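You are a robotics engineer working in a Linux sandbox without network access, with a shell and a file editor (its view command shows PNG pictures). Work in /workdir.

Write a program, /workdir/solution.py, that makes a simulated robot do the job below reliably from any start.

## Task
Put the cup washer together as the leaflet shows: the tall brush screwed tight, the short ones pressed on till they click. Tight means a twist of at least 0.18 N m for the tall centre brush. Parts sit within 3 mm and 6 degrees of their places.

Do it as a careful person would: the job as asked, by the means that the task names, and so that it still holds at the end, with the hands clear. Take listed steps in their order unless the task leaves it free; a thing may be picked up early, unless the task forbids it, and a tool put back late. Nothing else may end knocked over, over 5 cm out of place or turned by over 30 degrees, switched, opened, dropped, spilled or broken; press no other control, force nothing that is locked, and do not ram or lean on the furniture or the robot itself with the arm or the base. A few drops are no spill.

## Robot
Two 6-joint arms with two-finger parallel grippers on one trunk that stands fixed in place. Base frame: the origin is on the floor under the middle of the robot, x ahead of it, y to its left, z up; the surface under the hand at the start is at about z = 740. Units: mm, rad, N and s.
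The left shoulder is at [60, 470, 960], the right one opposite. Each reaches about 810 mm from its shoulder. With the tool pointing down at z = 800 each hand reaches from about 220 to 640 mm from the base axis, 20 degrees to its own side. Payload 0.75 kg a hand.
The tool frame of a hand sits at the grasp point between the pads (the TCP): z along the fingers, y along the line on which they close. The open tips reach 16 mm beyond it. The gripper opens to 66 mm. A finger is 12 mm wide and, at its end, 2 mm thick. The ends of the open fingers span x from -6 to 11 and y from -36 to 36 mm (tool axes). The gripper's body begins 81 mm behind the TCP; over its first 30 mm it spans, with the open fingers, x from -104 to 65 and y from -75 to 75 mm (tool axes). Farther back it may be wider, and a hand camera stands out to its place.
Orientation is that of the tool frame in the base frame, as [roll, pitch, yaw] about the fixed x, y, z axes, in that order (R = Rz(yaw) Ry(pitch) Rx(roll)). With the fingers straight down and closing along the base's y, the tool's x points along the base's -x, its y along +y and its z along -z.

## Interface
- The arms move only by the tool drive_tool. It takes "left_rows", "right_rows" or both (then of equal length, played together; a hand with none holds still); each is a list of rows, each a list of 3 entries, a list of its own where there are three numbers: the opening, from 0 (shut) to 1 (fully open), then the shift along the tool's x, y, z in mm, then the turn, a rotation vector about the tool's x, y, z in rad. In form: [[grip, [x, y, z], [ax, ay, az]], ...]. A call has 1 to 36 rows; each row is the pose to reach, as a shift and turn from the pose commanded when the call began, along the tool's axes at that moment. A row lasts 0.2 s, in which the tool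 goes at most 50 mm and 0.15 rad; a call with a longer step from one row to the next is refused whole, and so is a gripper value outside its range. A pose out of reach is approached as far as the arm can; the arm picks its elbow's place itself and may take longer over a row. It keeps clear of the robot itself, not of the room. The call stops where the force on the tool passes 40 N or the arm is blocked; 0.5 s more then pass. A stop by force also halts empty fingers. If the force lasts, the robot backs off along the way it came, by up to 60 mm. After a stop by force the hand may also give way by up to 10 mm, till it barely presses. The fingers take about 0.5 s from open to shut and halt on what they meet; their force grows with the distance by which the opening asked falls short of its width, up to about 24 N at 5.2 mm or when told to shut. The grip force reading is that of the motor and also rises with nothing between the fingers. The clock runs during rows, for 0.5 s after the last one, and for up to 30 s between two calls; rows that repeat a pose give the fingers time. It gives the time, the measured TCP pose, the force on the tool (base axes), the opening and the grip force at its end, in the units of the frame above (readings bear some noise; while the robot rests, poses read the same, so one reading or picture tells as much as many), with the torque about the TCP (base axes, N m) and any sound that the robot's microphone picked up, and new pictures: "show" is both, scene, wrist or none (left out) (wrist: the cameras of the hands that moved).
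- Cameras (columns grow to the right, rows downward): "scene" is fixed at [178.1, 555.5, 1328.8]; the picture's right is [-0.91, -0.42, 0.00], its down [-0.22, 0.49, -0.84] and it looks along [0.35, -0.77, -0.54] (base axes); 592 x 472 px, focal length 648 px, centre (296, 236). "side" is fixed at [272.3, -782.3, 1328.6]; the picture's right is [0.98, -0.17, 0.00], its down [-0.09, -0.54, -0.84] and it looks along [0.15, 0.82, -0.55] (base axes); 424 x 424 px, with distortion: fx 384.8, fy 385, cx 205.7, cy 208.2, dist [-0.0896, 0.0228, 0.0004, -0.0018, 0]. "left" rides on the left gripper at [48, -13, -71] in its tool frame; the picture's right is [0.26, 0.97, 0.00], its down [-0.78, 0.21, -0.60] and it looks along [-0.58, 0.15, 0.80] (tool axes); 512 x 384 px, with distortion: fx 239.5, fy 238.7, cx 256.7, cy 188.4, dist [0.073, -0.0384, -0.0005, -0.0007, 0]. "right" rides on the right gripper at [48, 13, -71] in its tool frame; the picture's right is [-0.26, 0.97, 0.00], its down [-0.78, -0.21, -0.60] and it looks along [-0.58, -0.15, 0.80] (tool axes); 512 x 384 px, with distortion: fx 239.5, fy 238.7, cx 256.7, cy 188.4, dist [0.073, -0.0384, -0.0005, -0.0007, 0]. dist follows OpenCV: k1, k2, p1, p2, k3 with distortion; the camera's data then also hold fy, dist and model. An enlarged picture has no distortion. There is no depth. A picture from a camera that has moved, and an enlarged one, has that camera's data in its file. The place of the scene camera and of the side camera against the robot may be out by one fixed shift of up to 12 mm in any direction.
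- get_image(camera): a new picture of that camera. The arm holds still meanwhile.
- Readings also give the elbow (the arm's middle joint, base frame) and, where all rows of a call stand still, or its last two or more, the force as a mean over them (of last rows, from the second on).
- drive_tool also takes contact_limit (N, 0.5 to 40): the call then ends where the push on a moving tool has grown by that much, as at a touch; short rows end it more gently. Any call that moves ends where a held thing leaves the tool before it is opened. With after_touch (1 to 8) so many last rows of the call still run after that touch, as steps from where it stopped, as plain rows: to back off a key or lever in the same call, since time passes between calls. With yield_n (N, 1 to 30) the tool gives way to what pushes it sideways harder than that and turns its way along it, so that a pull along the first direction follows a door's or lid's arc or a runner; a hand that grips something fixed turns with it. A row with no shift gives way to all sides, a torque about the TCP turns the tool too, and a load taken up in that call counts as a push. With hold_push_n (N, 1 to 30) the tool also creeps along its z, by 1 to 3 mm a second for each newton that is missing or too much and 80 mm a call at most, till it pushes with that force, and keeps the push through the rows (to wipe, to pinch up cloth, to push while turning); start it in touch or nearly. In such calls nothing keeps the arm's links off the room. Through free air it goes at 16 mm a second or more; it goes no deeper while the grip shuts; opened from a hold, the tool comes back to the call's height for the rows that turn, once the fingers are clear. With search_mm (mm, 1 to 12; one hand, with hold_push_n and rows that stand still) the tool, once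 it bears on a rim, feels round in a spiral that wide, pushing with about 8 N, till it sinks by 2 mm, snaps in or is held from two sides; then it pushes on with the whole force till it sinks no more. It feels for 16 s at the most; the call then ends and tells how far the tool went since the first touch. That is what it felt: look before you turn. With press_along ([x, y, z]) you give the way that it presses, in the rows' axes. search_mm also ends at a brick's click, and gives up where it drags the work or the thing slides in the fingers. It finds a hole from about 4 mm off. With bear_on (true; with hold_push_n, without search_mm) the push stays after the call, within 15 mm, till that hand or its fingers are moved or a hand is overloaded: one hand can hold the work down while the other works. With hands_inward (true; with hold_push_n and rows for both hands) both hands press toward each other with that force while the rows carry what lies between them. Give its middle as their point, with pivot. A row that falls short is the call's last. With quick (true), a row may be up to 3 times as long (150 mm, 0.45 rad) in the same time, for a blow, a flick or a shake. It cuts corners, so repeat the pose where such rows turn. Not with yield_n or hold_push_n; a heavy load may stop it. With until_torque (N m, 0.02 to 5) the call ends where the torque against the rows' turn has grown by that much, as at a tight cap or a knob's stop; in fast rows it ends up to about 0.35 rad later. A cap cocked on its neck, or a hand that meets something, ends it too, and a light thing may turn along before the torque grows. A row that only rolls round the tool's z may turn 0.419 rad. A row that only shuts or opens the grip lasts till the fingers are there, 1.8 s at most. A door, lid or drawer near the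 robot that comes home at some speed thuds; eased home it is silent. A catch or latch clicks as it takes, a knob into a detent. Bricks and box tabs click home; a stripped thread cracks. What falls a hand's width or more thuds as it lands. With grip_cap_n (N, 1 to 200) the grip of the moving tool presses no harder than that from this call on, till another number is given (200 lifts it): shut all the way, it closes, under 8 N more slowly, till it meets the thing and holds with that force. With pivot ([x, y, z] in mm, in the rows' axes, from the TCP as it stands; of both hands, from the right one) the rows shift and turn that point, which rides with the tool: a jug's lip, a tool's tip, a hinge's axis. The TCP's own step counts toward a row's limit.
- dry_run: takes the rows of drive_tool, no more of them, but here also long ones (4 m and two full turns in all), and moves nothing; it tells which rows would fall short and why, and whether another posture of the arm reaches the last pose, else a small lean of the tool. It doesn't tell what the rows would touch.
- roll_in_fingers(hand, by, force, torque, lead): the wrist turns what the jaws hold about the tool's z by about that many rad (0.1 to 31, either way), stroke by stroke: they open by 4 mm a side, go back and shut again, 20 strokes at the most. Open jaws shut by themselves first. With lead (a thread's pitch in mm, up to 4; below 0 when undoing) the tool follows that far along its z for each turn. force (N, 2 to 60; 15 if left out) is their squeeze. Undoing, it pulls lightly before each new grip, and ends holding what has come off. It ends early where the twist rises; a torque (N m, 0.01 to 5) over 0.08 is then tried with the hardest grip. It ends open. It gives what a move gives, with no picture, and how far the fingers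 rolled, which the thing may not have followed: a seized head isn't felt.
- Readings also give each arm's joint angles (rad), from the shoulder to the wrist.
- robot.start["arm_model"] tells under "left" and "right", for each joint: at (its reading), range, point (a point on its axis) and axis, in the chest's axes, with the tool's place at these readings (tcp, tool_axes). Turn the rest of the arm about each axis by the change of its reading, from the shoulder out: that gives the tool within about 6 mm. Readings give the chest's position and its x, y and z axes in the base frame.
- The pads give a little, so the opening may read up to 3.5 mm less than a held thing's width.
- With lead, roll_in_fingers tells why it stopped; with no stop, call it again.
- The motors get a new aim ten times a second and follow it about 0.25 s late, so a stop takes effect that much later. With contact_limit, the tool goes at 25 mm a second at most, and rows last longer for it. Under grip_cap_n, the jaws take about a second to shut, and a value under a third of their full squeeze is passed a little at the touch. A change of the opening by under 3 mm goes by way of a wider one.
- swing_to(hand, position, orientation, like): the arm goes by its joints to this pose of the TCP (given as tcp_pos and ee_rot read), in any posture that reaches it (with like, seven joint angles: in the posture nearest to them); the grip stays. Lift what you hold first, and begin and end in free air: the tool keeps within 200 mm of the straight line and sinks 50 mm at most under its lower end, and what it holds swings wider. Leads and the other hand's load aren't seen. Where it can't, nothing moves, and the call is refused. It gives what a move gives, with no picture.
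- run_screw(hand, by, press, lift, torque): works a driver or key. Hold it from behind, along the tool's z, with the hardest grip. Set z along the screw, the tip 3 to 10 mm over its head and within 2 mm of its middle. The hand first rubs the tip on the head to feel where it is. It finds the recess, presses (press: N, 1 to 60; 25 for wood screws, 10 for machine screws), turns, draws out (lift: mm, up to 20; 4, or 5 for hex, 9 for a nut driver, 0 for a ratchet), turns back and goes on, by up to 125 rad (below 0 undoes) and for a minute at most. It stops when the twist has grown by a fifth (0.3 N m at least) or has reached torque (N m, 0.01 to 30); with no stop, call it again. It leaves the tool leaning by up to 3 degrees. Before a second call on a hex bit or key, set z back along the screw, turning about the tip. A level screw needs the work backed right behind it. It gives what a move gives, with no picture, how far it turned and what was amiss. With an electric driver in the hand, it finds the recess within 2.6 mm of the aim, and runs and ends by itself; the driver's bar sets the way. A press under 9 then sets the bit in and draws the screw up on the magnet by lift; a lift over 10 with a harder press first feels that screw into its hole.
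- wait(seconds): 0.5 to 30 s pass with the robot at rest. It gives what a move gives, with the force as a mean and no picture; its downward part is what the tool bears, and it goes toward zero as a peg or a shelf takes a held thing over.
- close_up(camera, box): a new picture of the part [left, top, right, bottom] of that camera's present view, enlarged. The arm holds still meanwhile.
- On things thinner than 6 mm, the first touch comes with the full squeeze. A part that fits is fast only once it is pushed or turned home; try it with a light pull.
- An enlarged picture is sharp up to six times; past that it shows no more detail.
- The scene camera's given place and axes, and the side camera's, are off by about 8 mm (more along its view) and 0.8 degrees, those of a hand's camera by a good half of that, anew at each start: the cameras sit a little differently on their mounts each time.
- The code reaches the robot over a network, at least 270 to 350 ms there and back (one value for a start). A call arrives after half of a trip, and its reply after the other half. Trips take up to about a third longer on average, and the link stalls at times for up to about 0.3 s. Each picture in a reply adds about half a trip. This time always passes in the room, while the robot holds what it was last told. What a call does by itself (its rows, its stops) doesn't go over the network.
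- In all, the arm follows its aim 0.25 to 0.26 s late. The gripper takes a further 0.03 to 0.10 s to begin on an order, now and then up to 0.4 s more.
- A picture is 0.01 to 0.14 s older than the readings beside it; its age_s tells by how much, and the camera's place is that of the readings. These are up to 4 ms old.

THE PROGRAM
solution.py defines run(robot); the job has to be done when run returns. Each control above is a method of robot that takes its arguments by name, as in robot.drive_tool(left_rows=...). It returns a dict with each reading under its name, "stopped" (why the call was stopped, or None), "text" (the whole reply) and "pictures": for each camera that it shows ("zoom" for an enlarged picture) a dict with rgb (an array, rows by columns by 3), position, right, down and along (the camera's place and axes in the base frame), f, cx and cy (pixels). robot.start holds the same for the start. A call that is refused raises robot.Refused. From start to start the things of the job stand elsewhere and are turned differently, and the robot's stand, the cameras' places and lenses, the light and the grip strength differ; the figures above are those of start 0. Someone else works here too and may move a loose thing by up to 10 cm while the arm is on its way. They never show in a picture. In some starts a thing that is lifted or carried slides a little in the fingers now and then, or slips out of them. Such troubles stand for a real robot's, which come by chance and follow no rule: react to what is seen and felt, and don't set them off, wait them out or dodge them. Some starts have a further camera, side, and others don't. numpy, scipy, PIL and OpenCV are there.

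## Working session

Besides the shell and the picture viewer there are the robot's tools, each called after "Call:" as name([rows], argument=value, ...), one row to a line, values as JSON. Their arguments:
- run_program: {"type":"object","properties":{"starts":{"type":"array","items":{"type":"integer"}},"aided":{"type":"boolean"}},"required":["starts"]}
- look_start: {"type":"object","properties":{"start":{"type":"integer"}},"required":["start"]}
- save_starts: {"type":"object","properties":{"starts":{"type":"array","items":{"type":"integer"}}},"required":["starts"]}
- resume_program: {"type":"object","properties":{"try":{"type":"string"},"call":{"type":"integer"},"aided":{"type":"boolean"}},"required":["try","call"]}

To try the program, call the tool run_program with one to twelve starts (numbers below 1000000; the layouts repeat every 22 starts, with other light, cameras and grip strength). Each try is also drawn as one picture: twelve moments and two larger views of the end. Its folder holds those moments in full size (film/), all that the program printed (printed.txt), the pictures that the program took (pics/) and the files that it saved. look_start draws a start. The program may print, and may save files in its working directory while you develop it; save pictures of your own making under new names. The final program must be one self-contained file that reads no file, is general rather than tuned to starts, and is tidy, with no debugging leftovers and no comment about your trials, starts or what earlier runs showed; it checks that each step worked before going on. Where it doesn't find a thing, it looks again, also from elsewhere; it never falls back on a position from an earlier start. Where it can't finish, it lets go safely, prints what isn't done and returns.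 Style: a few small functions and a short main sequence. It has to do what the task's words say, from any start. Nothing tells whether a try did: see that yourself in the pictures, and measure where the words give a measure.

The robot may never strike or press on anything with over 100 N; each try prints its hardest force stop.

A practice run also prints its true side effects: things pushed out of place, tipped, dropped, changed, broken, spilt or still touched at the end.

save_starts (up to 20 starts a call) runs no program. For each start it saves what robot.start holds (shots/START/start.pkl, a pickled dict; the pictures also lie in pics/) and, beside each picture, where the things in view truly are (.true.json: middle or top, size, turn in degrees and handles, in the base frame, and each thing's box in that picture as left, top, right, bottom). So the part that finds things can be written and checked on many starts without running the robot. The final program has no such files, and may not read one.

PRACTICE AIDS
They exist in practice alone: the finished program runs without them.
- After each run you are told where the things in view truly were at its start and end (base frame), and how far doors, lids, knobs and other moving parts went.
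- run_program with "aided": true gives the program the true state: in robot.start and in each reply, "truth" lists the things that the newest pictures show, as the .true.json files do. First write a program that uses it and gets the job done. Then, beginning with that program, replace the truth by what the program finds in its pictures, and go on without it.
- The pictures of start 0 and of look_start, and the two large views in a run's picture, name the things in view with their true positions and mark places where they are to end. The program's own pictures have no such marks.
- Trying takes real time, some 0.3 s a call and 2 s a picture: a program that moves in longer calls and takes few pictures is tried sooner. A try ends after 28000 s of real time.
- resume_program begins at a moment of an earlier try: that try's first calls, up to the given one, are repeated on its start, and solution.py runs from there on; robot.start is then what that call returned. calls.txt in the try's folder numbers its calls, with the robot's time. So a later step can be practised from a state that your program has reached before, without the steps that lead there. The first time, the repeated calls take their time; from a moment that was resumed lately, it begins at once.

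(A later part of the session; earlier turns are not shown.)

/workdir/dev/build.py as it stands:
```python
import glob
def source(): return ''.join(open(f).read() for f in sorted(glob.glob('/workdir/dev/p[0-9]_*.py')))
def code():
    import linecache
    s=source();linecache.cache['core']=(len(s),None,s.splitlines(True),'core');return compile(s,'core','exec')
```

```bash
cd /workdir && cat dev/p3_cell.py
```

```text
# ---------------------------------------------------------- handling things

# Where the fingers take a part: from its axis, their tips' height on it, its width there, their opening.
Grip = namedtuple("Grip", "radius height width opening tilts")
TILTS = 0, .15, .3, .45, .6, .8, 1
GRIPS = {"foot": Grip(0, 20, 7.2, 30, (.6, .8)), "pan": Grip(78, 6, 2.2, 24, TILTS), "ring": Grip(53.8, 2, 5, 26, TILTS),
         "tall": Grip(0, 127, 26.2, 48, TILTS), "short": Grip(0, 99.5, 11.6, 32, TILTS)}
ACROSS = .8, 1, 1.25, 1.57, 1.9, 2.15, 2.35
BRISTLE_GRIPS = {"tall": Grip(0, 62, 52, 66, ACROSS), "short": Grip(0, 48, 38, 58, ACROSS)}

# Points on the table that each arm looks at (y toward its own side), and the tool's swerve, tilt and roll.
SURVEY = [(320, 250, -.4, .35, 0), (450, 250, -1.1, .45, 0), (650, 250, -1, .4, 0), (690, 150, 0, .2, .8),
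          (560, 140, -1.2, .3, 0), (420, 100, -1.2, .45, 0), (290, 130, -.7, .25, 0), (330, 20, .9, .3, 0),
          (370, -40, 0, .1, -1.2), (370, -140, 0, .3, -2.2), (350, -100, -.7, .5, -1), (500, -140, 0, .5, 0),
          (400, -10, 0, .6, .3), (560, -80, 0, .3, 1), (520, 60, 0, .1, 2), (370, -10, 0, .15, 1.5)]
CLOSE_LOOKS = [(-.9, .35, 0), (0, .3, 0), (.9, .35, 0)]

Plan = namedtuple("Plan", "effort arm part grip hold goal")


def holds(grip):
    """The hand's poses on a part, in the part's frame."""
    tilts = {side * tilt for tilt in grip.tilts for side in ((1, -1) if grip.radius else (1,))}
    for tilt, roll in product(sorted(tilts), (0, np.pi)):
        contact = grip.radius, 0, grip.height + 9 * abs(np.cos(tilt)) + 6 * abs(np.sin(tilt))
        yield spin(np.pi / 4) @ pose(contact, lean(np.pi / 2, tilt, roll)) @ pose(-7 * Z)


class Cell:
    """The two arms, of which one is at work at a time, and what is known of the table."""

    def __init__(self, robot):
        self.arms = [Arm(robot, name) for name in ("left", "right")]
        self.arm, self.held, self.calibrated = None, None, False
        self.washer, self.loose, self.relief = None, [], np.zeros(GRID.shape[:2])
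        self.stock = ["pan", "ring", "tall"] + ["short"] * 4

    def others(self, *parts):
        return [other for other in [self.washer, *self.loose] if other and other not in parts]

    def use(self, arm):
        if self.arm is None:
            for each in self.arms:
                each.swing(each.rest_pose())
        elif self.arm is not arm:
            self.travel(self.arm.rest_pose())
        self.arm = arm

    def survey(self, shift):
        """Look the whole table over with both hands and find every part."""
        views = []
        for arm in self.arms:
            self.use(arm)
            self.travel(arm.rest_pose())
            arm.jaws(66)
            for x, y, *angles in SURVEY:
                views += self.look(np.array([x, arm.side * (y + 40) - 40, TABLE]) + shift, angles, 300)
        if not self.calibrated:
            calibrate(self.arms, views)
        self.find_parts(views)
        self.calibrated = True

    def look(self, point, angles, distance, radius=None):
        T = self.arm.viewpoint(point, *angles, distance)
        if T is None:
            return []
        self.travel(T)
        return [View(self.arm, point if radius else None, radius)]

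    def find_parts(self, views):
        volume, relief = scan(views)
        found = find_flat(views, "foot", self.washer.tubes if self.washer else SHAPES["foot"], [])
        for kind in dict.fromkeys(self.stock):
            if kind in BRISTLE_GRIPS:
                found += find_brushes(views, kind, self.stock.count(kind), spot_brushes(volume, relief, kind), found)
            else:
                found += find_flat(views, kind, SHAPES[kind], found)
        if len(found) <= len(self.stock):
            raise Trouble("of the parts I find only: " + ", ".join(part.kind for part in found))
        for part in found:
            under = part.gap(GRID) < 14
            relief[under] = relief[under].clip(0, 0 if part.lying else 8 * (part.T[2, 3] > TABLE + 4))
        self.washer, self.loose, self.relief = found[0], found[1:], relief

    def refit(self, views, parts, reaches=(6, 4, 2, 1.2), least=.22):
        fit(views, parts, self.others(*parts), reaches)
        for part in parts:
            if support(views, part) < least:
                raise Trouble(f"the {NAMES[part.kind]} is not where it should be")

    def inspect(self, part):
        """Close pictures of a part from several sides."""
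        self.travel(self.arm.aloft(self.arm.hand(), TABLE + 215))
        self.arm.jaws(66)
        return [view for angles in CLOSE_LOOKS for view in self.look(part.middle, angles, 200, 115)]

    def clearance(self, points, part):
        return min((other.distance(points).min() for other in self.others(part)), default=np.inf)

    def effort(self, arm, T, part, opening):
        """How awkward a pose of the hand on a part is; infinite if out of reach or obstructed."""
        poses = T, raised(T, 40), T @ pose(-45 * Z)
        if T[2, 2] > -.45 or not all(map(arm.reaches, poses)):
            return np.inf
        points, q = np.vstack([apply(M, hand_points(opening)) for M in poses]), arm.solve(T)
        gap, buried = self.clearance(points, part), points[:, 2] < TABLE + lookup(self.relief, points)
        if gap < 3 or points[:, 2].min() < TABLE + .5:
            return np.inf
        return np.arccos(min(1, -T[2, 2])) + .3 * abs(q[3]) + .05 * abs(q[5]) + .1 / q[2] + 2 / gap + .1 * buried.sum()**.5

    def easiest(self, arm, part, hold, poses, opening):
        """The least effort over poses of a part and turns that leave it alike, with that pose and turn."""
        turns = [spin(a) for a in np.linspace(0, 2 * np.pi, 4 if GRIPS[part.kind].radius else 16, endpoint=False)]
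        choices = ((self.effort(arm, T @ turn @ hold, part, opening), T, turn) for T, turn in product(poses, turns))
        return min(choices, key=lambda choice: choice[0], default=(np.inf, None, None))

    def plan(self, parts, goals, grips=GRIPS):
        """The easiest way to bring one of these like parts to one of the goals, if there is any."""
        grip, best = grips[parts[0].kind], None
        for arm, hold in product(self.arms, holds(grip)):
            picks = {part: self.easiest(arm, part, hold, [part.T], grip.opening) for part in parts}
            part = min(picks, key=lambda part: picks[part][0])
            (first, _, turn), limit = picks[part], best.effort if best else np.inf
            if first < limit:
                second, goal, last_turn = self.easiest(arm, part, hold, goals, grip.width + 12)
                if first + second < limit:
                    best = Plan(first + second, arm, part, grip, turn @ hold, goal @ last_turn @ turn.T)
        return best

    def room(self):
        """For each cell, how far it is to the table's edge or to anything that is no part."""
        return ndimage.distance_transform_edt(self.relief == 0) * CELL

    def free_spots(self, part, radius, keep_off):
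        """Well separated places on the bare table with this much room, the handiest first."""
        gaps = [other.gap(GRID) for other in [*self.others(part), *keep_off]]
        spare = np.min([self.room(), *gaps], 0) - radius
        reach = sum(norm(GRID - arm.shoulder, axis=2) for arm in self.arms)
        score = np.where(spare > 8, 6 * spare.clip(0, 25) - reach, -np.inf)
        for _ in range(10):
            if score.max() > -np.inf:
                spot = GRID[np.unravel_index(score.argmax(), score.shape)]
                score[norm(GRID - spot, axis=2) < 60] = -np.inf
                yield spot

    def resting_places(self, part, swerves, keep_off=()):
        """Poses for a part on the bare table: upright, or lying with its top these angles off the way to an arm."""
        half = part.tubes[:, 5].max() / 2
        if swerves:
            choices = product(self.free_spots(part, half, keep_off), self.arms, swerves)
            return [pose(spot + part.radius * Z, lean(arm.heading(spot) + swerve, -np.pi / 2)) @ pose(-half * Z)
                    for spot, arm, swerve in choices]
        return [pose(spot) @ spin(angle) for spot in self.free_spots(part, max(part.radius, 35), keep_off)
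                for angle in ((0,) if part.kind in BRISTLE_GRIPS else (0, .8))]

    def travel(self, T):
        """Go to a pose over all that is in the way; a load is carried no higher than it must be."""
        arm, here, heights = self.arm, self.arm.hand(), [TABLE + 215]
        if self.held:
            heights = np.arange(max(here[2, 3], T[2, 3]), TABLE + 360, 15)
        for height in heights:
            up, over = arm.aloft(here, height), arm.aloft(T, height)
            if not self.held or all(map(self.passes, arm.way(up, over, 20))):
                break
        for M in (up, over, T):
            if M is T or min(norm(M - T), norm(M - arm.hand())) > 8:
                arm.go(M, 20 if self.held else 33)
                self.check_hold()

    def passes(self, T):
        part = self.held.part
        points = apply(T, np.vstack([hand_points(self.held.grip.width), apply(inv(self.held.hold), part.rims())]))
        return min(self.clearance(points, part), (points[:, 2] - TABLE - lookup(self.relief, points)).min()) > 15

    def check_hold(self):
        if self.held and abs(self.arm.width() - self.held.grip.width) > 2.5 + self.held.grip.width / 15:
            kind, self.held = self.held.part.kind, None
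            raise Trouble(f"the {NAMES[kind]} is not in the fingers")

    def close_in(self, part, hold, opening):
        """Bring the open fingers round a part, looking at it afresh on the way."""
        arm = self.arm
        self.travel(arm.aloft(part.T @ hold @ pose(-45 * Z), TABLE + 215))
        arm.jaws(opening)
        for distance in (45, 25):
            arm.go(part.T @ hold @ pose(-distance * Z), 20)
            part.put(part.T, SETTLED)
            self.refit([View(arm, part.middle, 85)], [part])
        T = part.T @ hold
        if arm.feel(T, -T[:3, 2], (14, 4, 0, 0)) > 4:
            raise Trouble(f"the fingers do not get round the {NAMES[part.kind]}")

    def grasp(self, plan):
        self.use(plan.arm)
        self.close_in(plan.part, plan.hold, plan.grip.opening)
        slip = twist(inv(plan.part.T @ plan.hold) @ self.arm.hand()) * [1, 0, 1, 0, 1, 0]
        self.arm.jaws(0, grip_cap_n=200)
        self.held = plan._replace(hold=plan.hold @ nudge(slip))
        self.check_hold()

    def pick(self, plan):
        self.grasp(plan)
        self.arm.go(raised(self.arm.hand(), 40), 5)
        self.check_hold()

    def release(self):
        arm, self.held = self.arm, None
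        arm.jaws(min(66, max(arm.width(), 0) + 12))
        arm.go(arm.hand() @ pose(-45 * Z), 6)

    def set_down(self, goal):
        part, T = self.held.part, goal @ self.held.hold
        self.travel(raised(T, 30))
        self.arm.feel(T, Z, (10, *range(9, -16, -3)), give=3)
        self.arm.send([self.arm.easy()])
        self.release()
        part.put(goal, ANYHOW if goal[2, 2] < .8 else FLAT)

    def let_go(self):
        """Put down what the hand holds, and get it clear."""
        if self.held and self.held.part is not self.washer:
            _, arm, part, grip, hold, _ = self.held
            places = self.resting_places(part, (-2.5, -.5, 1.5) if grip.tilts is ACROSS else ())
            effort, place, turn = self.easiest(arm, part, hold, places, grip.width + 12)
            self.set_down(place @ turn if effort < np.inf else part.T)
        elif self.arm and self.arm.hand()[2, 3] < TABLE + 190:
            self.arm.send([self.arm.easy()])
            self.release()
```

```bash
cd /workdir && cat dev/p4_job.py; cat dev/dbg.py; cat dev/ed.py; cat solution.py; cat build.py
```

```text
# ------------------------------------------------------------------ the job

# Where each part sits on the foot, and how far above that it first meets its pins or tips.
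SEAT_HEIGHT = {"pan": 16, "tall": 20, "short": 20, "ring": 116}
LEAD_IN = {"pan": 21, "tall": 13, "short": 17, "ring": 20}
SEARCH = [0 * X] + [r * rot(a * Z) @ X for r, n in ((3.2, 6), (6.2, 12)) for a in np.arange(n) * 2 * np.pi / n]


def set_aside(cell, part, keep_off=()):
    """Stand a part on the bare table; a brush that lies awkwardly is first laid out in the open."""
    for _ in range(4):
        plans = (cell.plan([part], cell.resting_places(part, swerves, keep_off), grips)
                 for grips, swerves in ((GRIPS, ()), (BRISTLE_GRIPS, (-.5, .5)), (BRISTLE_GRIPS, (-2.5, 2.5)))
                 if part.kind in grips)
        plan = next(filter(None, plans), None)
        if not plan:
            break
        if part.lying:
            cell.use(plan.arm)
            cell.refit(cell.inspect(part), [part], (4, 3, 1.5))
        cell.pick(plan)
        cell.set_down(plan.goal)
        views = cell.inspect(part)
        if part.lying:
            part.put(sift(views, part.kind, part.T), ANYHOW)
        cell.refit(views, [part], (3, 2, 1.5) if part.lying else (12, 8, 5, 3, 1.5))
        if not part.lying:
            return
    raise Trouble(f"I find no way to move the {NAMES[part.kind]}")


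def choose_track(cell):
    """A straight way for the foot to where the hands can work on it from above, and the parts on that way."""
    room = cell.room()
    tracks = np.linspace(cell.washer.T[:3, 3], GRID[room > 85], 16)
    brushes = np.mean([part.middle for part in cell.loose if part.kind == "short"], 0)
    near, far = (norm((tracks[-1] - arm.shoulder)[:, :2], axis=1)
                 for arm in sorted(cell.arms, key=lambda arm: norm(arm.shoulder - brushes)))
    cost = (near - 525).clip(0) + (far - 630).clip(0) + 3 * (np.minimum(near, far) - 545).clip(0)
    cost += norm(tracks[-1] - tracks[0], axis=1) / 10 + 20 * (96 - lookup(room, tracks)).clip(0).mean(0)
    cost += 5 * (96 - lookup(room, tracks[-1])).clip(0)
    blocked = {part: part.gap(tracks).min(0) < np.clip(part.gap(tracks[0]) - 1, 82, 82 if part.kind == "pan" else 97)
               for part in cell.loose}
    best = (cost + sum((60 if part.kind == "pan" else 20) * blocked[part] for part in blocked)).argmin()
    return tracks[:, best], [part for part in blocked if blocked[part][best]]


def drag(arm, shift):
    """Slide what the hand holds over the table, pulling as hard as it takes."""
    start, force = arm.hand(), 5 * shift / norm(shift)
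    for share in [*np.linspace(0, 1, int(norm(shift) / 8) + 2), 1]:
        T = pose(share * shift) @ start
        arm.move(T, 4, arm.strain(force))
        lag = (T - arm.hand())[:3, 3] * [1, 1, 0]
        force += .22 * lag
        if norm(force) > 28 or arm.width() < 4:
            raise Trouble("the foot does not slide")
    arm.send([arm.easy()])


def bring_foot_near(cell):
    foot, (track, in_the_way) = cell.washer, choose_track(cell)
    if norm(track[-1] - track[0]) < 20:
        return
    for part in in_the_way:
        set_aside(cell, part, [Part("foot", pose(point)) for point in track])
    plan = cell.plan([foot], [pose(track[-1])])
    if not plan:
        raise Trouble("the foot is out of reach")
    cell.grasp(plan)
    drag(cell.arm, (track[-1] - foot.T[:3, 3]) * [1, 1, 0])
    foot.put(pose(np.r_[(cell.arm.hand() @ inv(plan.hold))[:2, 3], TABLE], foot.T[:3, :3]), FLAT)
    cell.release()
    views = cell.inspect(foot)
    fit(views, [foot], cell.loose, (10, 6))
    cell.washer = find_turn(views, foot, cell.loose)
    cell.refit(views, [cell.washer])


def ready_parts(cell, kind):
    """The parts of a kind that can be taken; fallen brushes are stood up once they are needed or in the way."""
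    def upright():
        return [part for part in cell.loose if part.kind == kind and not part.lying]

    for brush in [part for part in cell.loose if part.lying]:
        points = apply(brush.T, brush.rims())
        if any(part.gap(points).min() < 0 for part in [cell.washer, *upright()]) or brush.kind == kind and not upright():
            set_aside(cell, brush)
    return upright()


def line_up(cell, seat):
    """Hover over a seat and see how the held part and the foot lie; gives the hand's pose with the part seated."""
    arm, part, washer = cell.arm, cell.held.part, cell.washer
    cell.travel(raised(washer.T @ seat @ cell.held.hold, 40))
    for _ in range(2):
        part.put(arm.hand() @ inv(cell.held.hold), IN_HAND[part.kind in BRISTLE_GRIPS])
        washer.put(washer.T, SETTLED)
        cell.refit([View(arm)], [part, washer], least=.12)
        cell.held = cell.held._replace(hold=inv(part.T) @ arm.hand())
        T = washer.T @ seat @ cell.held.hold
        arm.feel(T, Z, [LEAD_IN[part.kind] + 7] * 2)
    return T


def clicked(arm):
    """Whether a snap was heard, and no pop after it."""
    return arm.heard.rfind("snap") > arm.heard.rfind("pop")


def slip_on(cell, T):
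    """Lower the held part onto its pins, trying round about if it lands on top of them."""
    arm, kind = cell.arm, cell.held.part.kind
    lead_in, arm.heard = LEAD_IN[kind], ""
    for offset in SEARCH:
        aim = pose(offset) @ T
        if arm.feel(aim, Z, [lead_in + 4, *range(lead_in + 4, 2, -5), 0]) < .6 * lead_in:
            for newtons in (8, 14, 20) if kind == "short" else (3,):
                arm.press(newtons)
                if kind != "short" or clicked(arm):
                    return
        arm.go(raised(aim, lead_in + 5), 4)
        cell.check_hold()
    raise Trouble(f"the {NAMES[kind]} does not go on")


def confirm(cell, part, seat):
    """See that a part sits in its place, and count it as one with the foot from then on."""
    washer = cell.washer
    part.put(washer.T @ seat, (5, 5, 8, .02, .02, .02))
    cell.refit(cell.inspect(part), [part, washer])
    error = twist(inv(washer.T @ seat) @ part.T)
    if norm(part.middle - Part(part.kind, washer.T @ seat).middle) > 2.8 or norm(error[3:5]) > .06:
        raise Trouble(f"the {NAMES[part.kind]} does not sit in its place")
    if part.kind == "short" and not clicked(cell.arm):
        raise Trouble("the short brush has come loose again")
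    x, y, z = seat[:3, 3]
    washer.tubes = np.vstack([washer.tubes, part.tubes + [x, y, 0, 0, z, z, 0]])
    cell.loose.remove(part)
    cell.stock.remove(part.kind)


def stroke(arm, twists):
    """Turn what the hand holds clockwise, bearing down lightly, till the wrist ends or the twist has risen."""
    q = arm.easy() + arm.strain(-4 * Z)
    while q[5] < 2:
        path = [q + [0, 0, 0, 0, 0, angle] for angle in (.14, .28, .42, .42)]
        arm.send(path)
        q = path[-1]
        twists.append(arm.reply[arm.name + "_wrist_torque"][2])
        if twists[-1] > .22 + np.clip(np.median(twists), 0, .1):
            return True


def screw_tight(cell, brush):
    grip, twists = GRIPS["tall"], []
    cell.use(min(cell.arms, key=lambda arm: norm(arm.shoulder - brush.middle)))
    arm, point = cell.arm, apply(brush.T, (grip.height + 15) * Z)
    hold = inv(brush.T) @ pose(point, lean(arm.heading(point), 0, -2.1))
    cell.close_in(brush, hold, grip.opening)
    for count in range(10):
        arm.jaws(0, grip_cap_n=24 if count < 7 else 200)
        if abs(arm.width() - grip.width) > 4:
            break
        tight = stroke(arm, twists)
        arm.send([arm.easy()])
        if tight:
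            return cell.release()
        arm.jaws(grip.opening)
        arm.feel(raised(brush.T @ hold, -min(3, .8 * count)), Z, (0, 0, 0))
    raise Trouble("the tall brush does not get tight")


def mount(cell, kind):
    """Bring a part of this kind to its place on the foot and make it fast."""
    parts, washer, places = ready_parts(cell, kind), cell.washer, [(0, 0)]
    if kind == "short":
        places = [pin for pin in PINS if washer.distance(apply(washer.T, np.r_[pin, 70])) > 0]
    seats = [washer.T @ pose([*place, SEAT_HEIGHT[kind]]) for place in places]
    plans = [cell.plan(parts, [seat]) for seat in seats]
    if not all(plans):
        raise Trouble(f"I find no way to bring the {NAMES[kind]} to its place")
    plan = max(plans, key=lambda plan: plan.effort)
    seat = inv(washer.T) @ plan.goal
    cell.pick(plan)
    slip_on(cell, line_up(cell, seat))
    cell.release()
    if kind == "tall":
        plan.part.put(raised(washer.T @ seat, 4), SETTLED)
        screw_tight(cell, plan.part)
    confirm(cell, plan.part, seat)


def persist(cell, step, *details):
    """Carry out a step; after a mishap, put down what is held, look everything over anew and try again."""
    for attempt in range(6):
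        try:
            if attempt or not cell.washer:
                cell.let_go()
                cell.survey(12 * attempt * rot(2.4 * attempt * Z) @ X)
            return step(cell, *details)
        except Trouble as trouble:
            print("Mishap:", trouble)
    raise Trouble("too many mishaps in one step")


def run(robot):
    cell = Cell(robot)
    try:
        persist(cell, bring_foot_near)
        for kind in ("pan", "tall", "short", "short", "short", "short", "ring"):
            persist(cell, mount, kind)
        print("The cup washer is put together.")
    except (Trouble, robot.Refused) as trouble:
        print(f"Stopped: {trouble}. Not mounted:", ", ".join(NAMES[kind] for kind in cell.stock))
        cell.let_go()
    cell.travel(cell.arm.rest_pose())
# exec'd after the real source: adds logging against the truth
import spy,time,traceback,pickle
np.set_printoptions(precision=1,suppress=True,linewidth=220)
KINDS={'cup washer foot':'foot','splash pan':'pan','tie ring':'ring','tall centre brush':'tall','short side brush':'short'}
_S={}
def _true(kind,near):
    ts=[t for t in (_S['r'].truth or []) if KINDS.get(t['name'])==kind]
    return min(ts,key=lambda t:norm(t['centre']-near)) if ts else None
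def _mid(p): return apply(p.T,SHAPES[p.kind][:,5].max()/2*Z)
def _err(p):
    t=_true(p.kind,_mid(p))
    return '%s %s tilt %.1f'%(p.kind,_mid(p),np.degrees(np.arccos(min(1,p.T[2,2]))))+(' err %s truetilt %s'%(_mid(p)-t['centre'],t.get('tilt')) if t else '')
def _say(*a): print('#%d t=%.0f'%(_S['r'].n,_S['r'].t),*a)
def _draw(view,parts,name):
    z=2;im=cv2.resize((view.rgb[...,::-1]*(.7+.3*view.open[...,None])).astype(np.uint8),None,fx=z,fy=z,interpolation=cv2.INTER_CUBIC)
    for part in parts:
        if part in view.edges:
            e=misfit(view,part)[0]*norm(part.middle-view.T[:3,3])/view.f;uv=view.pixels(apply(view.back@part.T,view.edges[part][0]))
            for p,r in zip(uv,e): cv2.circle(im,tuple(np.int32((p+.5)*z)),3,(0,255,0) if abs(r)<.7 else (0,0,255),-1)
    cv2.imwrite(name,im)
def _wrap(owner,name,before=None,after=None):
    f=getattr(owner,name) if owner else globals()[name]
    def g(*a,**k):
        if before: before(*a,**k)
        r=None
        try:
            r=f(*a,**k);return r
        finally:
            if after: after(r,*a,**k)
    if owner: setattr(owner,name,g)
    else: globals()[name]=g
def _refit(r,c,views,parts,*a,**k):
    for p in parts: _say('  refit',len(views),_err(p),'sup %.2f'%support(views,p),'x',p.x[:3],np.degrees(p.x[3:]))
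    for k,v in enumerate(views): _draw(v,parts,'fit_%04d_%d.jpg'%(_S['r'].n,k))
_wrap(Cell,'refit',after=_refit)
def _found(r,c,views):
    for p in c.others(): _say('  found',_err(p),'sup %.2f'%support(views,p))
    for a in c.arms: print('     ',np.degrees(a.x[:10]),a.x[10:13],np.degrees(a.x[13:]))
_wrap(Cell,'find_parts',after=_found)
def _plan(c,p):
    A,B=p.part.T@p.hold,p.goal@p.hold
    _say('GRASP',p.part.kind,p.arm.name,'eff %.2f'%p.effort,A[:3,3].round(),'->',B[:3,3].round(),'tilt %.2f %.2f'%(np.arccos(-A[2,2]),np.arccos(-B[2,2])))
_wrap(Cell,'grasp',_plan,lambda r,c,p:_say('  width',c.arm.width(),c.arm.reply[c.arm.name+'_finger_force'],'off',twist(inv(p.part.T@p.hold)@c.arm.hand())*[1,1,1,57,57,57]))
_wrap(Arm,'feel',after=lambda r,a,T,back,d,**k:_say('  feel',list(d)[-1],'short %.1f'%(r or 0),(a.hand()-T)[:3,3],'w',a.width()))
_wrap(Arm,'press',after=lambda r,a,n:_say('  press',n,a.hand()[:3,3],repr(a.heard[:30])))
_wrap(None,'stroke',after=lambda r,a,t:_say('  stroke',np.round(t[-11:],2).tolist(),a.hand()[:3,3],a.width()))
_wrap(None,'drag',after=lambda r,a,s:_say('  dragged',s,a.hand()[:3,3],a.width()))
def _keep(c,step,*d):
    _say('STEP',step.__name__,*d,'real %.0f'%(time.time()-_S['t0']));_S['c']=c
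    if c.washer: pickle.dump(([(a.x,a.command,a.grip) for a in c.arms],c.arms.index(c.arm),[(p.kind,p.T,p.spread,p.tubes) for p in c.others()],c.relief,c.stock),open('state_%d.pkl'%_S['r'].n,'wb'))
_wrap(None,'persist',_keep)
_run=run
def run(robot):
    _S['r']=spy.Spy(robot);_S['t0']=time.time()
    try:
        if globals().get('RESUME'):
            c=Cell(_S['r']);A,k,P,c.relief,c.stock=pickle.load(open(RESUME,'rb'));c.calibrated=True
            for a,v in zip(c.arms,A): a.x,a.command,a.grip=v
            c.arm=c.arms[k];c.washer,*c.loose=[Part(*p) for p in P]
            for kind in ("pan","tall","short","short","short","short","ring")[-len(c.stock):][:globals().get('STEPS',9)]: persist(c,mount,kind)
        else: _run(_S['r'])
    except BaseException: traceback.print_exc(file=__import__('sys').stdout)
    _say('END real %.0f'%(time.time()-_S['t0']),{k:round(v) for k,v in _S['r'].real.items()})
if globals().get('MISHAPS') is not None:
    def _count(*a):
        _S['m']=_S.get('m',-(not globals().get('RESUME')))+1
        if _S['m']>MISHAPS: raise SystemExit
    _wrap(Cell,'survey',_count)
import glob
def sub(a,b):
    fs=[f for f in sorted(glob.glob('/workdir/dev/p[0-9]_*.py')) if a in open(f).read()]
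    assert len(fs)==1 and open(fs[0]).read().count(a)==1,('MATCHES',fs,a)
    s=open(fs[0]).read();open(fs[0],'w').write(s.replace(a,b))
def span(a,z,b):
    f,=[f for f in sorted(glob.glob('/workdir/dev/p[0-9]_*.py')) if a in open(f).read()]
    s=open(f).read();i=s.index(a);j=s.index(z,i) if z else len(s);open(f,'w').write(s[:i]+b+s[j:])
import sys
sys.path.insert(0,'/workdir/dev')
import build
MISHAPS=2
exec(build.code())
exec(open('/workdir/dev/dbg.py').read())cat: build.py: No such file or directory
```

```bash
cd /workdir && cat dev/build.py dev/spy.py dev/off.py dev/moves.py; cat tmp/t.py tmp/t5.py; ls runs
```

```text
import glob
def source(): return ''.join(open(f).read() for f in sorted(glob.glob('/workdir/dev/p[0-9]_*.py')))
def code():
    import linecache
    s=source();linecache.cache['core']=(len(s),None,s.splitlines(True),'core');return compile(s,'core','exec')
"""Dev wrapper: records calls, replays them."""
import pickle,sys,glob,cv2,numpy as np,time
class Spy:
    def __init__(s,robot):
        s.r=robot;s.real={};s.start=robot.start;s.Refused=robot.Refused;s.f=open('calls.pkl','wb');pickle.dump(robot.start,s.f);s.n=0;s.truth=robot.start.get('truth');s.t=0
        sys.stdout=open('out.txt','w',buffering=1)
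    def __getattr__(s,name):
        def call(**kw):
            t0=time.time()
            try: r=getattr(s.r,name)(**kw);s.real[name]=s.real.get(name,0)+time.time()-t0
            except s.Refused as e:
                print('REFUSED',name,e);pickle.dump((name,kw,str(e)),s.f);raise
            s.n+=1;s.truth=r.get('truth') or s.truth;s.t=r.get('t',s.t)
            c=dict(r);c['pictures']={k:{a:b for a,b in p.items() if a!='rgb'} for k,p in (r.get('pictures') or {}).items()}
            pickle.dump((name,kw,c),s.f);s.f.flush()
            x=[l for l in r['text'].split('\n') if not l.startswith(('t:','left_','right_','chest','left joints','right joints'))]
            if x and name not in('close_up','get_image'): print('   #%d t=%s'%(s.n,r.get('t')),*x)
            return r
        return call
def load(run):
    f=open(run+'/calls.pkl','rb');start=pickle.load(f);calls=[]
    zs=sorted(glob.glob(run+'/pics/*_zoom.png'),key=lambda n:int(n.split('/')[-1].split('_')[0]));k=0
    while 1:
        try: c=pickle.load(f)
        except EOFError: break
        if isinstance(c[2],dict) and 'zoom' in c[2]['pictures']: c[2]['pictures']['zoom']['file']=zs[k] if k<len(zs) else None;k+=1
        calls.append(c)
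    return start,calls
class End(BaseException): pass
class Replay:
    class Refused(Exception): pass
    def __init__(s,run):
        s.start,s.calls=load(run);s.n=0;s.truth=s.start.get('truth');s.t=0
    def __getattr__(s,name):
        def call(**kw):
            while s.n<len(s.calls) and s.calls[s.n][0]=='get_image' and name!='get_image': s.n+=1
            if s.n>=len(s.calls) or s.calls[s.n][0]!=name: raise End(f'{s.n} {name}')
            r=s.calls[s.n][2];s.n+=1
            if isinstance(r,str): raise s.Refused(r)
            r=dict(r);s.truth=r.get('truth') or s.truth;s.t=r.get('t',s.t)
            if 'zoom' in r['pictures']: r['pictures']={'zoom':dict(r['pictures']['zoom'],rgb=cv2.imread(r['pictures']['zoom']['file'])[...,::-1])}
            return r
        return call
import sys;sys.path[:0]=['/workdir/dev','/workdir/tools']
import build,spy,time,pickle;from mont import mont
exec(build.code())
np.set_printoptions(precision=2,suppress=True,linewidth=200)
KINDS={'cup washer foot':'foot','splash pan':'pan','tie ring':'ring','tall centre brush':'tall','short side brush':'short'}
def survey(run):
    R=spy.Replay(run);arms={n:Arm(R,n) for n in('left','right')};V=[];T={}
    for n,(name,kw,r) in enumerate(R.calls):
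        for t in r.get('truth') or []:
            if t['name'] in KINDS: T[tuple(t['centre'])]=t
        if name!='close_up': last=r;continue
        a=arms[kw['camera']];a.reply=last;R.n=n;V.append(View(a));V[-1].p=r['pictures']['zoom']
    return list(arms.values()),V,list(T.values())
def draw(view,z=1):
    im=cv2.resize((view.rgb[...,::-1]*(.6+.4*view.open[...,None])).clip(0,255).astype(np.uint8),None,fx=z,fy=z,interpolation=cv2.INTER_CUBIC)
    for part in view.edges:
        e=misfit(view,part)[0];uv=view.pixels(apply(view.back@part.T,view.edges[part][0]))
        for p,r in zip(uv,e): cv2.circle(im,tuple(np.int32((p+.5)*z)),1,(0,255,0) if abs(r)<1 else (0,0,255),-1)
    return im

def crop(v,m,r=100,z=3,n=300):
    c=apply(v.back,m.middle);uv=v.pixels(c);h=r*v.f/c[2];im=draw(v,z)
    return cv2.resize(cv2.getRectSubPix(im,(int(2*h*z),int(2*h*z)),tuple(uv*z)),(n,n),interpolation=cv2.INTER_AREA)
def best(V,m,n): return sorted([v for v in V if m in v.edges],key=lambda v:-v.edges[m][5])[:n]
import sys;sys.path.insert(0,'/workdir/dev');import spy
start,calls=spy.load(sys.argv[1]);key=sys.argv[2];lo,hi=map(int,sys.argv[3:5]) if len(sys.argv)>3 else (0,99999);last=None
for n,(name,kw,r) in enumerate(calls,1):
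    if not isinstance(r,dict) or not lo<=n<=hi: continue
    ts=[(t['centre'],t.get('yaw'),t.get('tilt')) for t in r.get('truth') or [] if key in t['name']]
    if ts:
        new=[t for t in ts if t not in (last or [])]
        if new: print(n,'(prev seen %s)'%globals().get('seen'),r['t'],new,'L',r.get('left_tcp_pos'),'R',r.get('right_tcp_pos'))
        last=(last or [])+new;seen=n
exec(open('dev/off.py').read())
for st in map(int,sys.argv[1:]):
    arms,V,T=survey(f'runs/015_start{st}');t0=time.time()
    M=calibrate(arms,V);print('start',st,round(time.time()-t0))
    p,s=spot_flat(V,'foot');f=Part('foot',pose(p));fit(V,[f],M,(10,6));f=find_turn(V,f,M);M.append(f);fit(V,M,reaches=(4,3,1.5),also=arms+V)
    for m in M:
        t=[t for t in T if KINDS[t['name']]==m.kind][0]
        print(' ',m.kind,(m.middle-t['centre']),round((np.degrees(np.arctan2(m.T[1,0],m.T[0,0]))-t['yaw']+45)%90-45,1),np.round(support(V,m),2),round(spot_flat(V,m.kind)[1],2))
    for a in arms: print('  ',np.degrees(a.x[:10]),a.x[10:13],np.degrees(a.x[13:]))
    print('  view',np.array([v.x for v in V if v.edges]).std(0)*[1,1,1,57,57,57])
    pickle.dump(([a.x for a in arms],[v.x for v in V],[(m.kind,m.T) for m in M]),open(f'tmp/cal{st}.pkl','wb'))

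src=open('tmp/t2.py').read();exec(src[:src.index('if __name__')])
def show(p):
    if not p: print('   no plan');return
    A,B=p.part.T@p.hold,p.goal@p.hold
    print('  ',p.part.kind,p.arm.name,'eff %.2f'%p.effort,'w',p.grip.width,A[:3,3].round(),'->',B[:3,3].round(),'tilt %.2f %.2f'%(np.arccos(-A[2,2]),np.arccos(-B[2,2])),p.arm.solve(A)[2:],p.arm.solve(B)[2:],'%.0fs'%(time.time()-t0))
Cell.use=lambda s,a:None
Cell.pick=lambda s,p:(show(p),setattr(s,'held',p))
Cell.set_down=lambda s,g:s.held.part.put(g,FLAT)
Cell.inspect=Cell.refit=lambda *a:None
clicked=lambda a:1;ims=[];_s=sift;sift=lambda v,k,T:_s(v,k,T) if v else T
for st in map(int,sys.argv[2:]):
    arms,V,T,M=calibrated(st);t0=time.time();c=Cell(arms[0].robot);c.arms=arms
    c.find_parts(V);print('start',st,round(time.time()-t0),[(p.kind,round(support(V,p),2)) for p in c.others()])
    im=cv2.applyColorMap(np.uint8(c.relief*1.4),cv2.COLORMAP_JET);im[c.relief==0]=0
    track,way=choose_track(c);print('  track',track[0],track[-1],[p.kind for p in way],[norm((track[-1]-a.shoulder)[:2]).round() for a in arms])
    try:
        for p in way: set_aside(c,p,[Part('foot',pose(q)) for q in track])
        show(c.plan([c.washer],[pose(track[-1])]));c.washer.put(pose(track[-1],c.washer.T[:3,:3]),FLAT)
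        for p in c.others(): im[abs(p.gap(GRID))<2]=255
        def line_up(c,s): pass
        def slip_on(c,T): pass
        def screw_tight(c,p): pass
        Cell.release=lambda s:None
        for k in ("pan", "tall", "short", "short", "short", "short", "ring"): mount(c,k)
    except Trouble as e: print('  TROUBLE',e)
    ims.append(cv2.resize(im[::-1,::-1],None,fx=2.2,fy=2.2,interpolation=0))
mont(ims,sys.argv[1],3)
002_start0
003_start0
004_start12
004_start2
004_start5
005_start12
006_start12
007_start12
008_start12
009_start12
010_start12
011_start12
012_start12
013_start12
014_start1
014_start11
014_start13
014_start16
014_start18
014_start3
014_start7
014_start9
015_start11
015_start13
015_start15
015_start4
015_start7
015_start9
016_start4
017_start0
017_start1
017_start11
017_start2
017_start3
017_start5
017_start7
017_start9
```

```bash
cd /workdir && for s in 0 5; do echo == $s; cut -c1-220 runs/017_start$s/out.txt | head -90; done
```

```text
== 0
#0 t=0 STEP bring_foot_near real 0
#89 t=225   found foot [ 532.8 -117.   758.3] tilt 0.2 err [-2.2 -2.  -0.7] truetilt 0 sup 0.61
#89 t=225   found pan [ 378.9 -255.4  748.9] tilt 0.3 err [-3.1 -1.4 -0.1] truetilt 0 sup 0.39
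#89 t=225   found ring [355.7 -66.2 746. ] tilt 0.2 err [-2.3 -1.2 -0. ] truetilt 0 sup 0.47
#89 t=225   found tall [458.9  59.1 821.4] tilt 0.1 err [-1.1 -0.9  0.4] truetilt 0 sup 0.55
#89 t=225   found short [384.6  59.1 806.2] tilt 0.2 err [-1.4 -0.9  0.2] truetilt 0 sup 0.52
#89 t=225   found short [316.5  59.2 806.7] tilt 0.1 err [-1.5 -0.8  0.7] truetilt 0 sup 0.51
#89 t=225   found short [532.9  58.4 805.4] tilt 0.2 err [-1.1 -1.6 -0.6] truetilt 0 sup 0.50
#89 t=225   found short [591.  103.2 796.7] tilt 0.4 err [-1.  -1.8 -1.3] truetilt 0 sup 0.42
      [-1.3  0.5 -0.3  2.9 -0.4 -2.8 -0.3  0.3 -0.6 -0.5] [-0.9  5.  -9.4] [0.1 0.3 0.2]
      [ 0.8  0.5 -0.1 -2.9  0.5 -0.7 -0.3 -0.5 -1.7 -0.6] [-0.6 -0.4 -1.3] [-0.6 -0.1 -0.1]
#89 t=225 GRASP ring right eff 0.29 [ 356. -120.  758.] -> [ 545. -414.  758.] tilt 0.00 0.00
#94 t=267   refit 1 ring [355.4 -65.8 746.2] tilt 0.2 err [-2.6 -0.8  0.2] truetilt 0 sup 0.64 x [0.1 0.5 0.2] [0.1 0.  0.1]
#96 t=270   refit 1 ring [355.6 -65.7 746.1] tilt 0.3 err [-2.4 -0.7  0.1] truetilt 0 sup 0.58 x [ 0.2 -0.1 -0.1] [ 0.   0.1 -0.1]
#100 t=278   feel 0 short 0.0 [1.  1.2 0. ] w 26.0
#101 t=280   width 5.5 23.5 off [-1.   1.  -0.1 -0.2 -0.3  0. ]
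#107 t=296   feel -15 short 36.0 [11.2  0.2 36. ] w 5.5
#121 t=327   refit 3 ring [ 552.9 -366.4  746. ] tilt 0.0 err [ -2.1  -2.4 -24. ] truetilt 22 sup 0.10 x [  1.7 -10.8  -0. ] [-0.   0.   0.4]
Mishap: the tie ring is not where it should be
#210 t=556   found foot [ 532.8 -117.   758.3] tilt 0.2 err [-2.2 -2.  -0.7] truetilt 0 sup 0.20
#210 t=556   found pan [ 378.9 -255.4  748.9] tilt 0.3 err [-3.1 -1.4 -0.1] truetilt 0 sup 0.20
#210 t=556   found ring [ 552.9 -366.4  746. ] tilt 0.0 err [ -2.1  -2.4 -24. ] truetilt 22 sup 0.20
#210 t=556   found tall [458.9  59.1 821.4] tilt 0.1 err [-1.1 -0.9  0.4] truetilt 0 sup 0.20
#210 t=556   found short [384.6  59.1 806.2] tilt 0.2 err [-1.4 -0.9  0.2] truetilt 0 sup 0.20
#210 t=556   found short [316.5  59.2 806.7] tilt 0.1 err [-1.5 -0.8  0.7] truetilt 0 sup 0.20
#210 t=556   found short [532.9  58.4 805.4] tilt 0.2 err [-1.1 -1.6 -0.6] truetilt 0 sup 0.20
#210 t=556   found short [591.  103.2 796.7] tilt 0.4 err [-1.  -1.8 -1.3] truetilt 0 sup 0.20
      [-1.3  0.5 -0.3  2.9 -0.4 -2.8 -0.3  0.3 -0.6 -0.5] [-0.9  5.  -9.4] [0.1 0.3 0.2]
      [ 0.8  0.5 -0.1 -2.9  0.5 -0.7 -0.3 -0.5 -1.7 -0.6] [-0.6 -0.4 -1.3] [-0.6 -0.1 -0.1]
Mishap: of the parts I find only: foot, pan, tall, short, short, short
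#299 t=812   found foot [ 532.8 -117.   758.3] tilt 0.2 err [-2.2 -2.  -0.7] truetilt 0 sup 0.20
#299 t=812   found pan [ 378.9 -255.4  748.9] tilt 0.3 err [-3.1 -1.4 -0.1] truetilt 0 sup 0.20
#299 t=812   found ring [ 552.9 -366.4  746. ] tilt 0.0 err [ -2.1  -2.4 -24. ] truetilt 22 sup 0.20
#299 t=812   found tall [458.9  59.1 821.4] tilt 0.1 err [-1.1 -0.9  0.4] truetilt 0 sup 0.20
#299 t=812   found short [384.6  59.1 806.2] tilt 0.2 err [-1.4 -0.9  0.2] truetilt 0 sup 0.20
#299 t=812   found short [316.5  59.2 806.7] tilt 0.1 err [-1.5 -0.8  0.7] truetilt 0 sup 0.20
#299 t=812   found short [532.9  58.4 805.4] tilt 0.2 err [-1.1 -1.6 -0.6] truetilt 0 sup 0.20
#299 t=812   found short [591.  103.2 796.7] tilt 0.4 err [-1.  -1.8 -1.3] truetilt 0 sup 0.20
      [-1.3  0.5 -0.3  2.9 -0.4 -2.8 -0.3  0.3 -0.6 -0.5] [-0.9  5.  -9.4] [0.1 0.3 0.2]
      [ 0.8  0.5 -0.1 -2.9  0.5 -0.7 -0.3 -0.5 -1.7 -0.6] [-0.6 -0.4 -1.3] [-0.6 -0.1 -0.1]
Mishap: of the parts I find only: foot, pan, tall, short, short
Traceback (most recent call last):
  File "<string>", line 61, in run
  File "core", line 1151, in run
    persist(cell, bring_foot_near)
    ~~~~~~~^^^^^^^^^^^^^^^^^^^^^^^
  File "<string>", line 27, in g
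  File "core", line 1141, in persist
    cell.survey(12 * attempt * rot(2.4 * attempt * Z) @ X)
    ~~~~~~~~~~~^^^^^^^^^^^^^^^^^^^^^^^^^^^^^^^^^^^^^^^^^^^
  File "<string>", line 24, in g
  File "<string>", line 67, in _count
SystemExit
#299 t=812 END real 1335 {'swing_to': 4, 'drive_tool': 849, 'close_up': 114}
== 5
#0 t=0 STEP bring_foot_near real 0
#89 t=229   found foot [534.   33.1 758.5] tilt 0.1 err [-1.  -1.9 -0.5] truetilt 0 sup 0.61
#89 t=229   found pan [361.1 -97.3 749.1] tilt 0.2 err [-1.9 -1.3  0.1] truetilt 0 sup 0.47
#89 t=229   found ring [357.2  84.2 745.9] tilt 0.1 err [-0.8 -0.8 -0.1] truetilt 0 sup 0.46
#89 t=229   found tall [460.4 209.  821.6] tilt 0.1 err [ 0.4 -1.   0.6] truetilt 0 sup 0.55
#89 t=229   found short [529.1 183.4 805.9] tilt 0.1 err [ 0.1 -1.6 -0.1] truetilt 0 sup 0.47
#89 t=229   found short [278.  231.9 798.6] tilt 0.1 err [ 0.  -0.1  0.6] truetilt 0 sup 0.41
#89 t=229   found short [609.2 182.1 805.6] tilt 0.1 err [ 0.2 -1.9 -0.4] truetilt 0 sup 0.40
#89 t=229   found short [386.  209.2 805.8] tilt 0.1 err [ 0.  -0.8 -0.2] truetilt 0 sup 0.39
      [ 0.1  0.2 -0.1 -1.  -0.4 -4.8 -0.  -0.1  0.4 -0.9] [6.3 1.8 1.8] [-0.2  0.1 -0. ]
      [-0.6  0.2  0.2  0.8  0.4 -2.8 -0.2 -0.4 -1.6 -1.3] [-1.2 -2.2  8.2] [-0.3  0.2  0.1]
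#89 t=229 GRASP ring right eff 0.44 [357.  30. 758.] -> [ 525. -202.  758.] tilt 0.00 0.00
#95 t=276   refit 1 ring [356.8  84.3 746.2] tilt 0.1 err [-1.2 -0.7  0.2] truetilt 0 sup 0.60 x [-0.2  0.3  0.4] [ 0.  -0.   0.1]
#97 t=278   refit 1 ring [356.6  84.4 746.3] tilt 0.1 err [-1.4 -0.6  0.3] truetilt 0 sup 0.56 x [-0.1  0.2  0. ] [-0.  0. -0.]
#101 t=287   feel 0 short 2.0 [1.2 1.2 2. ] w 26.2
#102 t=289   width 5.6 22.8 off [-1.6  0.9 -1.6 -0.4 -0.2 -0.1]
Mishap: the tie ring is not in the fingers
   #104 t=293.4 stopped in row 1 (right hand): the held thing left the tool; the commanded pose is now the measured one
#197 t=538   found foot [534.2  33.3 758.5] tilt 0.2 err [-0.8 -1.7 -0.5] truetilt 0 sup 0.54
#197 t=538   found pan [361.  -97.3 749.1] tilt 0.2 err [-2.  -1.3  0.1] truetilt 0 sup 0.41
#197 t=538   found ring [355.6  82.8 745.7] tilt 0.1 err [-0.4 -1.2 -0.3] truetilt 0 sup 0.43
#197 t=538   found tall [460.4 209.  821.5] tilt 0.1 err [ 0.4 -1.   0.5] truetilt 0 sup 0.55
#197 t=538   found short [529.2 183.7 805.5] tilt 0.1 err [ 0.2 -1.3 -0.5] truetilt 0 sup 0.43
#197 t=538   found short [386.  209.5 806.1] tilt 0.2 err [ 0.  -0.5  0.1] truetilt 0 sup 0.41
#197 t=538   found short [609.  181.8 805.5] tilt 0.2 err [-0.  -2.2 -0.5] truetilt 0 sup 0.40
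#197 t=538   found short [278.2 232.1 798.5] tilt 0.2 err [0.2 0.1 0.5] truetilt 0 sup 0.37
      [ 0.1  0.2 -0.1 -1.  -0.4 -4.8 -0.  -0.1  0.4 -0.9] [6.3 1.8 1.8] [-0.2  0.1 -0. ]
      [-0.6  0.2  0.2  0.8  0.4 -2.8 -0.2 -0.4 -1.6 -1.3] [-1.2 -2.2  8.2] [-0.3  0.2  0.1]
#197 t=538 GRASP ring right eff 0.44 [357.  29. 758.] -> [ 525. -202.  758.] tilt 0.00 0.00
#203 t=574   refit 1 ring [354.9  82.6 745.7] tilt 0.0 err [-1.1 -1.4 -0.3] truetilt 0 sup 0.71 x [-0.4 -0.6 -0. ] [ 0.  -0.   0.1]
#205 t=577   refit 1 ring [355.3  82.4 746.2] tilt 0.0 err [-0.7 -1.6  0.2] truetilt 0 sup 0.66 x [0.4 0.1 0.5] [ 0. -0. -0.]
#206 t=582   feel 0 short 37.4 [ 4.5  7.6 37.4] w 26.1
#206 t=582   width 26.1 0.1 off [ -4.8   7.4 -37.4  -2.   -1.3   0. ]
Mishap: the fingers do not get round the tie ring
#299 t=822   found foot [534.1  33.3 758.5] tilt 0.2 err [-0.9 -1.7 -0.5] truetilt 0 sup 0.60
#299 t=822   found pan [361.2 -97.3 749. ] tilt 0.2 err [-1.8 -1.3  0. ] truetilt 0 sup 0.44
#299 t=822   found ring [355.7  82.8 745.9] tilt 0.1 err [-0.3 -1.2 -0.1] truetilt 0 sup 0.45
#299 t=822   found tall [460.5 209.2 821.5] tilt 0.2 err [ 0.5 -0.8  0.5] truetilt 0 sup 0.51
#299 t=822   found short [529.3 183.9 805.7] tilt 0.2 err [ 0.3 -1.1 -0.3] truetilt 0 sup 0.47
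#299 t=822   found short [609.  181.9 806.2] tilt 0.2 err [-0.  -2.1  0.2] truetilt 0 sup 0.45
#299 t=822   found short [386.1 209.1 806.1] tilt 0.1 err [ 0.1 -0.9  0.1] truetilt 0 sup 0.37
#299 t=822   found short [278.1 232.1 798.4] tilt 0.1 err [0.1 0.1 0.4] truetilt 0 sup 0.37
      [ 0.1  0.2 -0.1 -1.  -0.4 -4.8 -0.  -0.1  0.4 -0.9] [6.3 1.8 1.8] [-0.2  0.1 -0. ]
      [-0.6  0.2  0.2  0.8  0.4 -2.8 -0.2 -0.4 -1.6 -1.3] [-1.2 -2.2  8.2] [-0.3  0.2  0.1]
#299 t=822 GRASP ring right eff 0.44 [358.  29. 758.] -> [ 525. -202.  758.] tilt 0.00 0.00
#305 t=860   refit 1 ring [355.2  82.6 746.1] tilt 0.0 err [-0.8 -1.4  0.1] truetilt 0 sup 0.67 x [-0.2 -0.5  0.1] [ 0.  -0.   0.1]
#307 t=862   refit 1 ring [355.4  83.1 746.2] tilt 0.1 err [-0.6 -0.9  0.2] truetilt 0 sup 0.66 x [-0.2  0.5  0.2] [0. 0. 0.]
#308 t=867   feel 0 short 34.1 [ 3.4  6.9 34.1] w 25.9
#308 t=867   width 25.9 0.1 off [ -3.7   6.8 -34.1  -1.6  -1.1   0.1]
Mishap: the fingers do not get round the tie ring
Traceback (most recent call last):
  File "<string>", line 61, in run
  File "core", line 1151, in run
    persist(cell, bring_foot_near)
    ~~~~~~~^^^^^^^^^^^^^^^^^^^^^^^
  File "<string>", line 27, in g
  File "core", line 1141, in persist
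    cell.survey(12 * attempt * rot(2.4 * attempt * Z) @ X)
    ~~~~~~~~~~~^^^^^^^^^^^^^^^^^^^^^^^^^^^^^^^^^^^^^^^^^^^
  File "<string>", line 24, in g
  File "<string>", line 67, in _count
SystemExit
#311 t=872 END real 1144 {'swing_to': 4, 'drive_tool': 823, 'close_up': 113}
```

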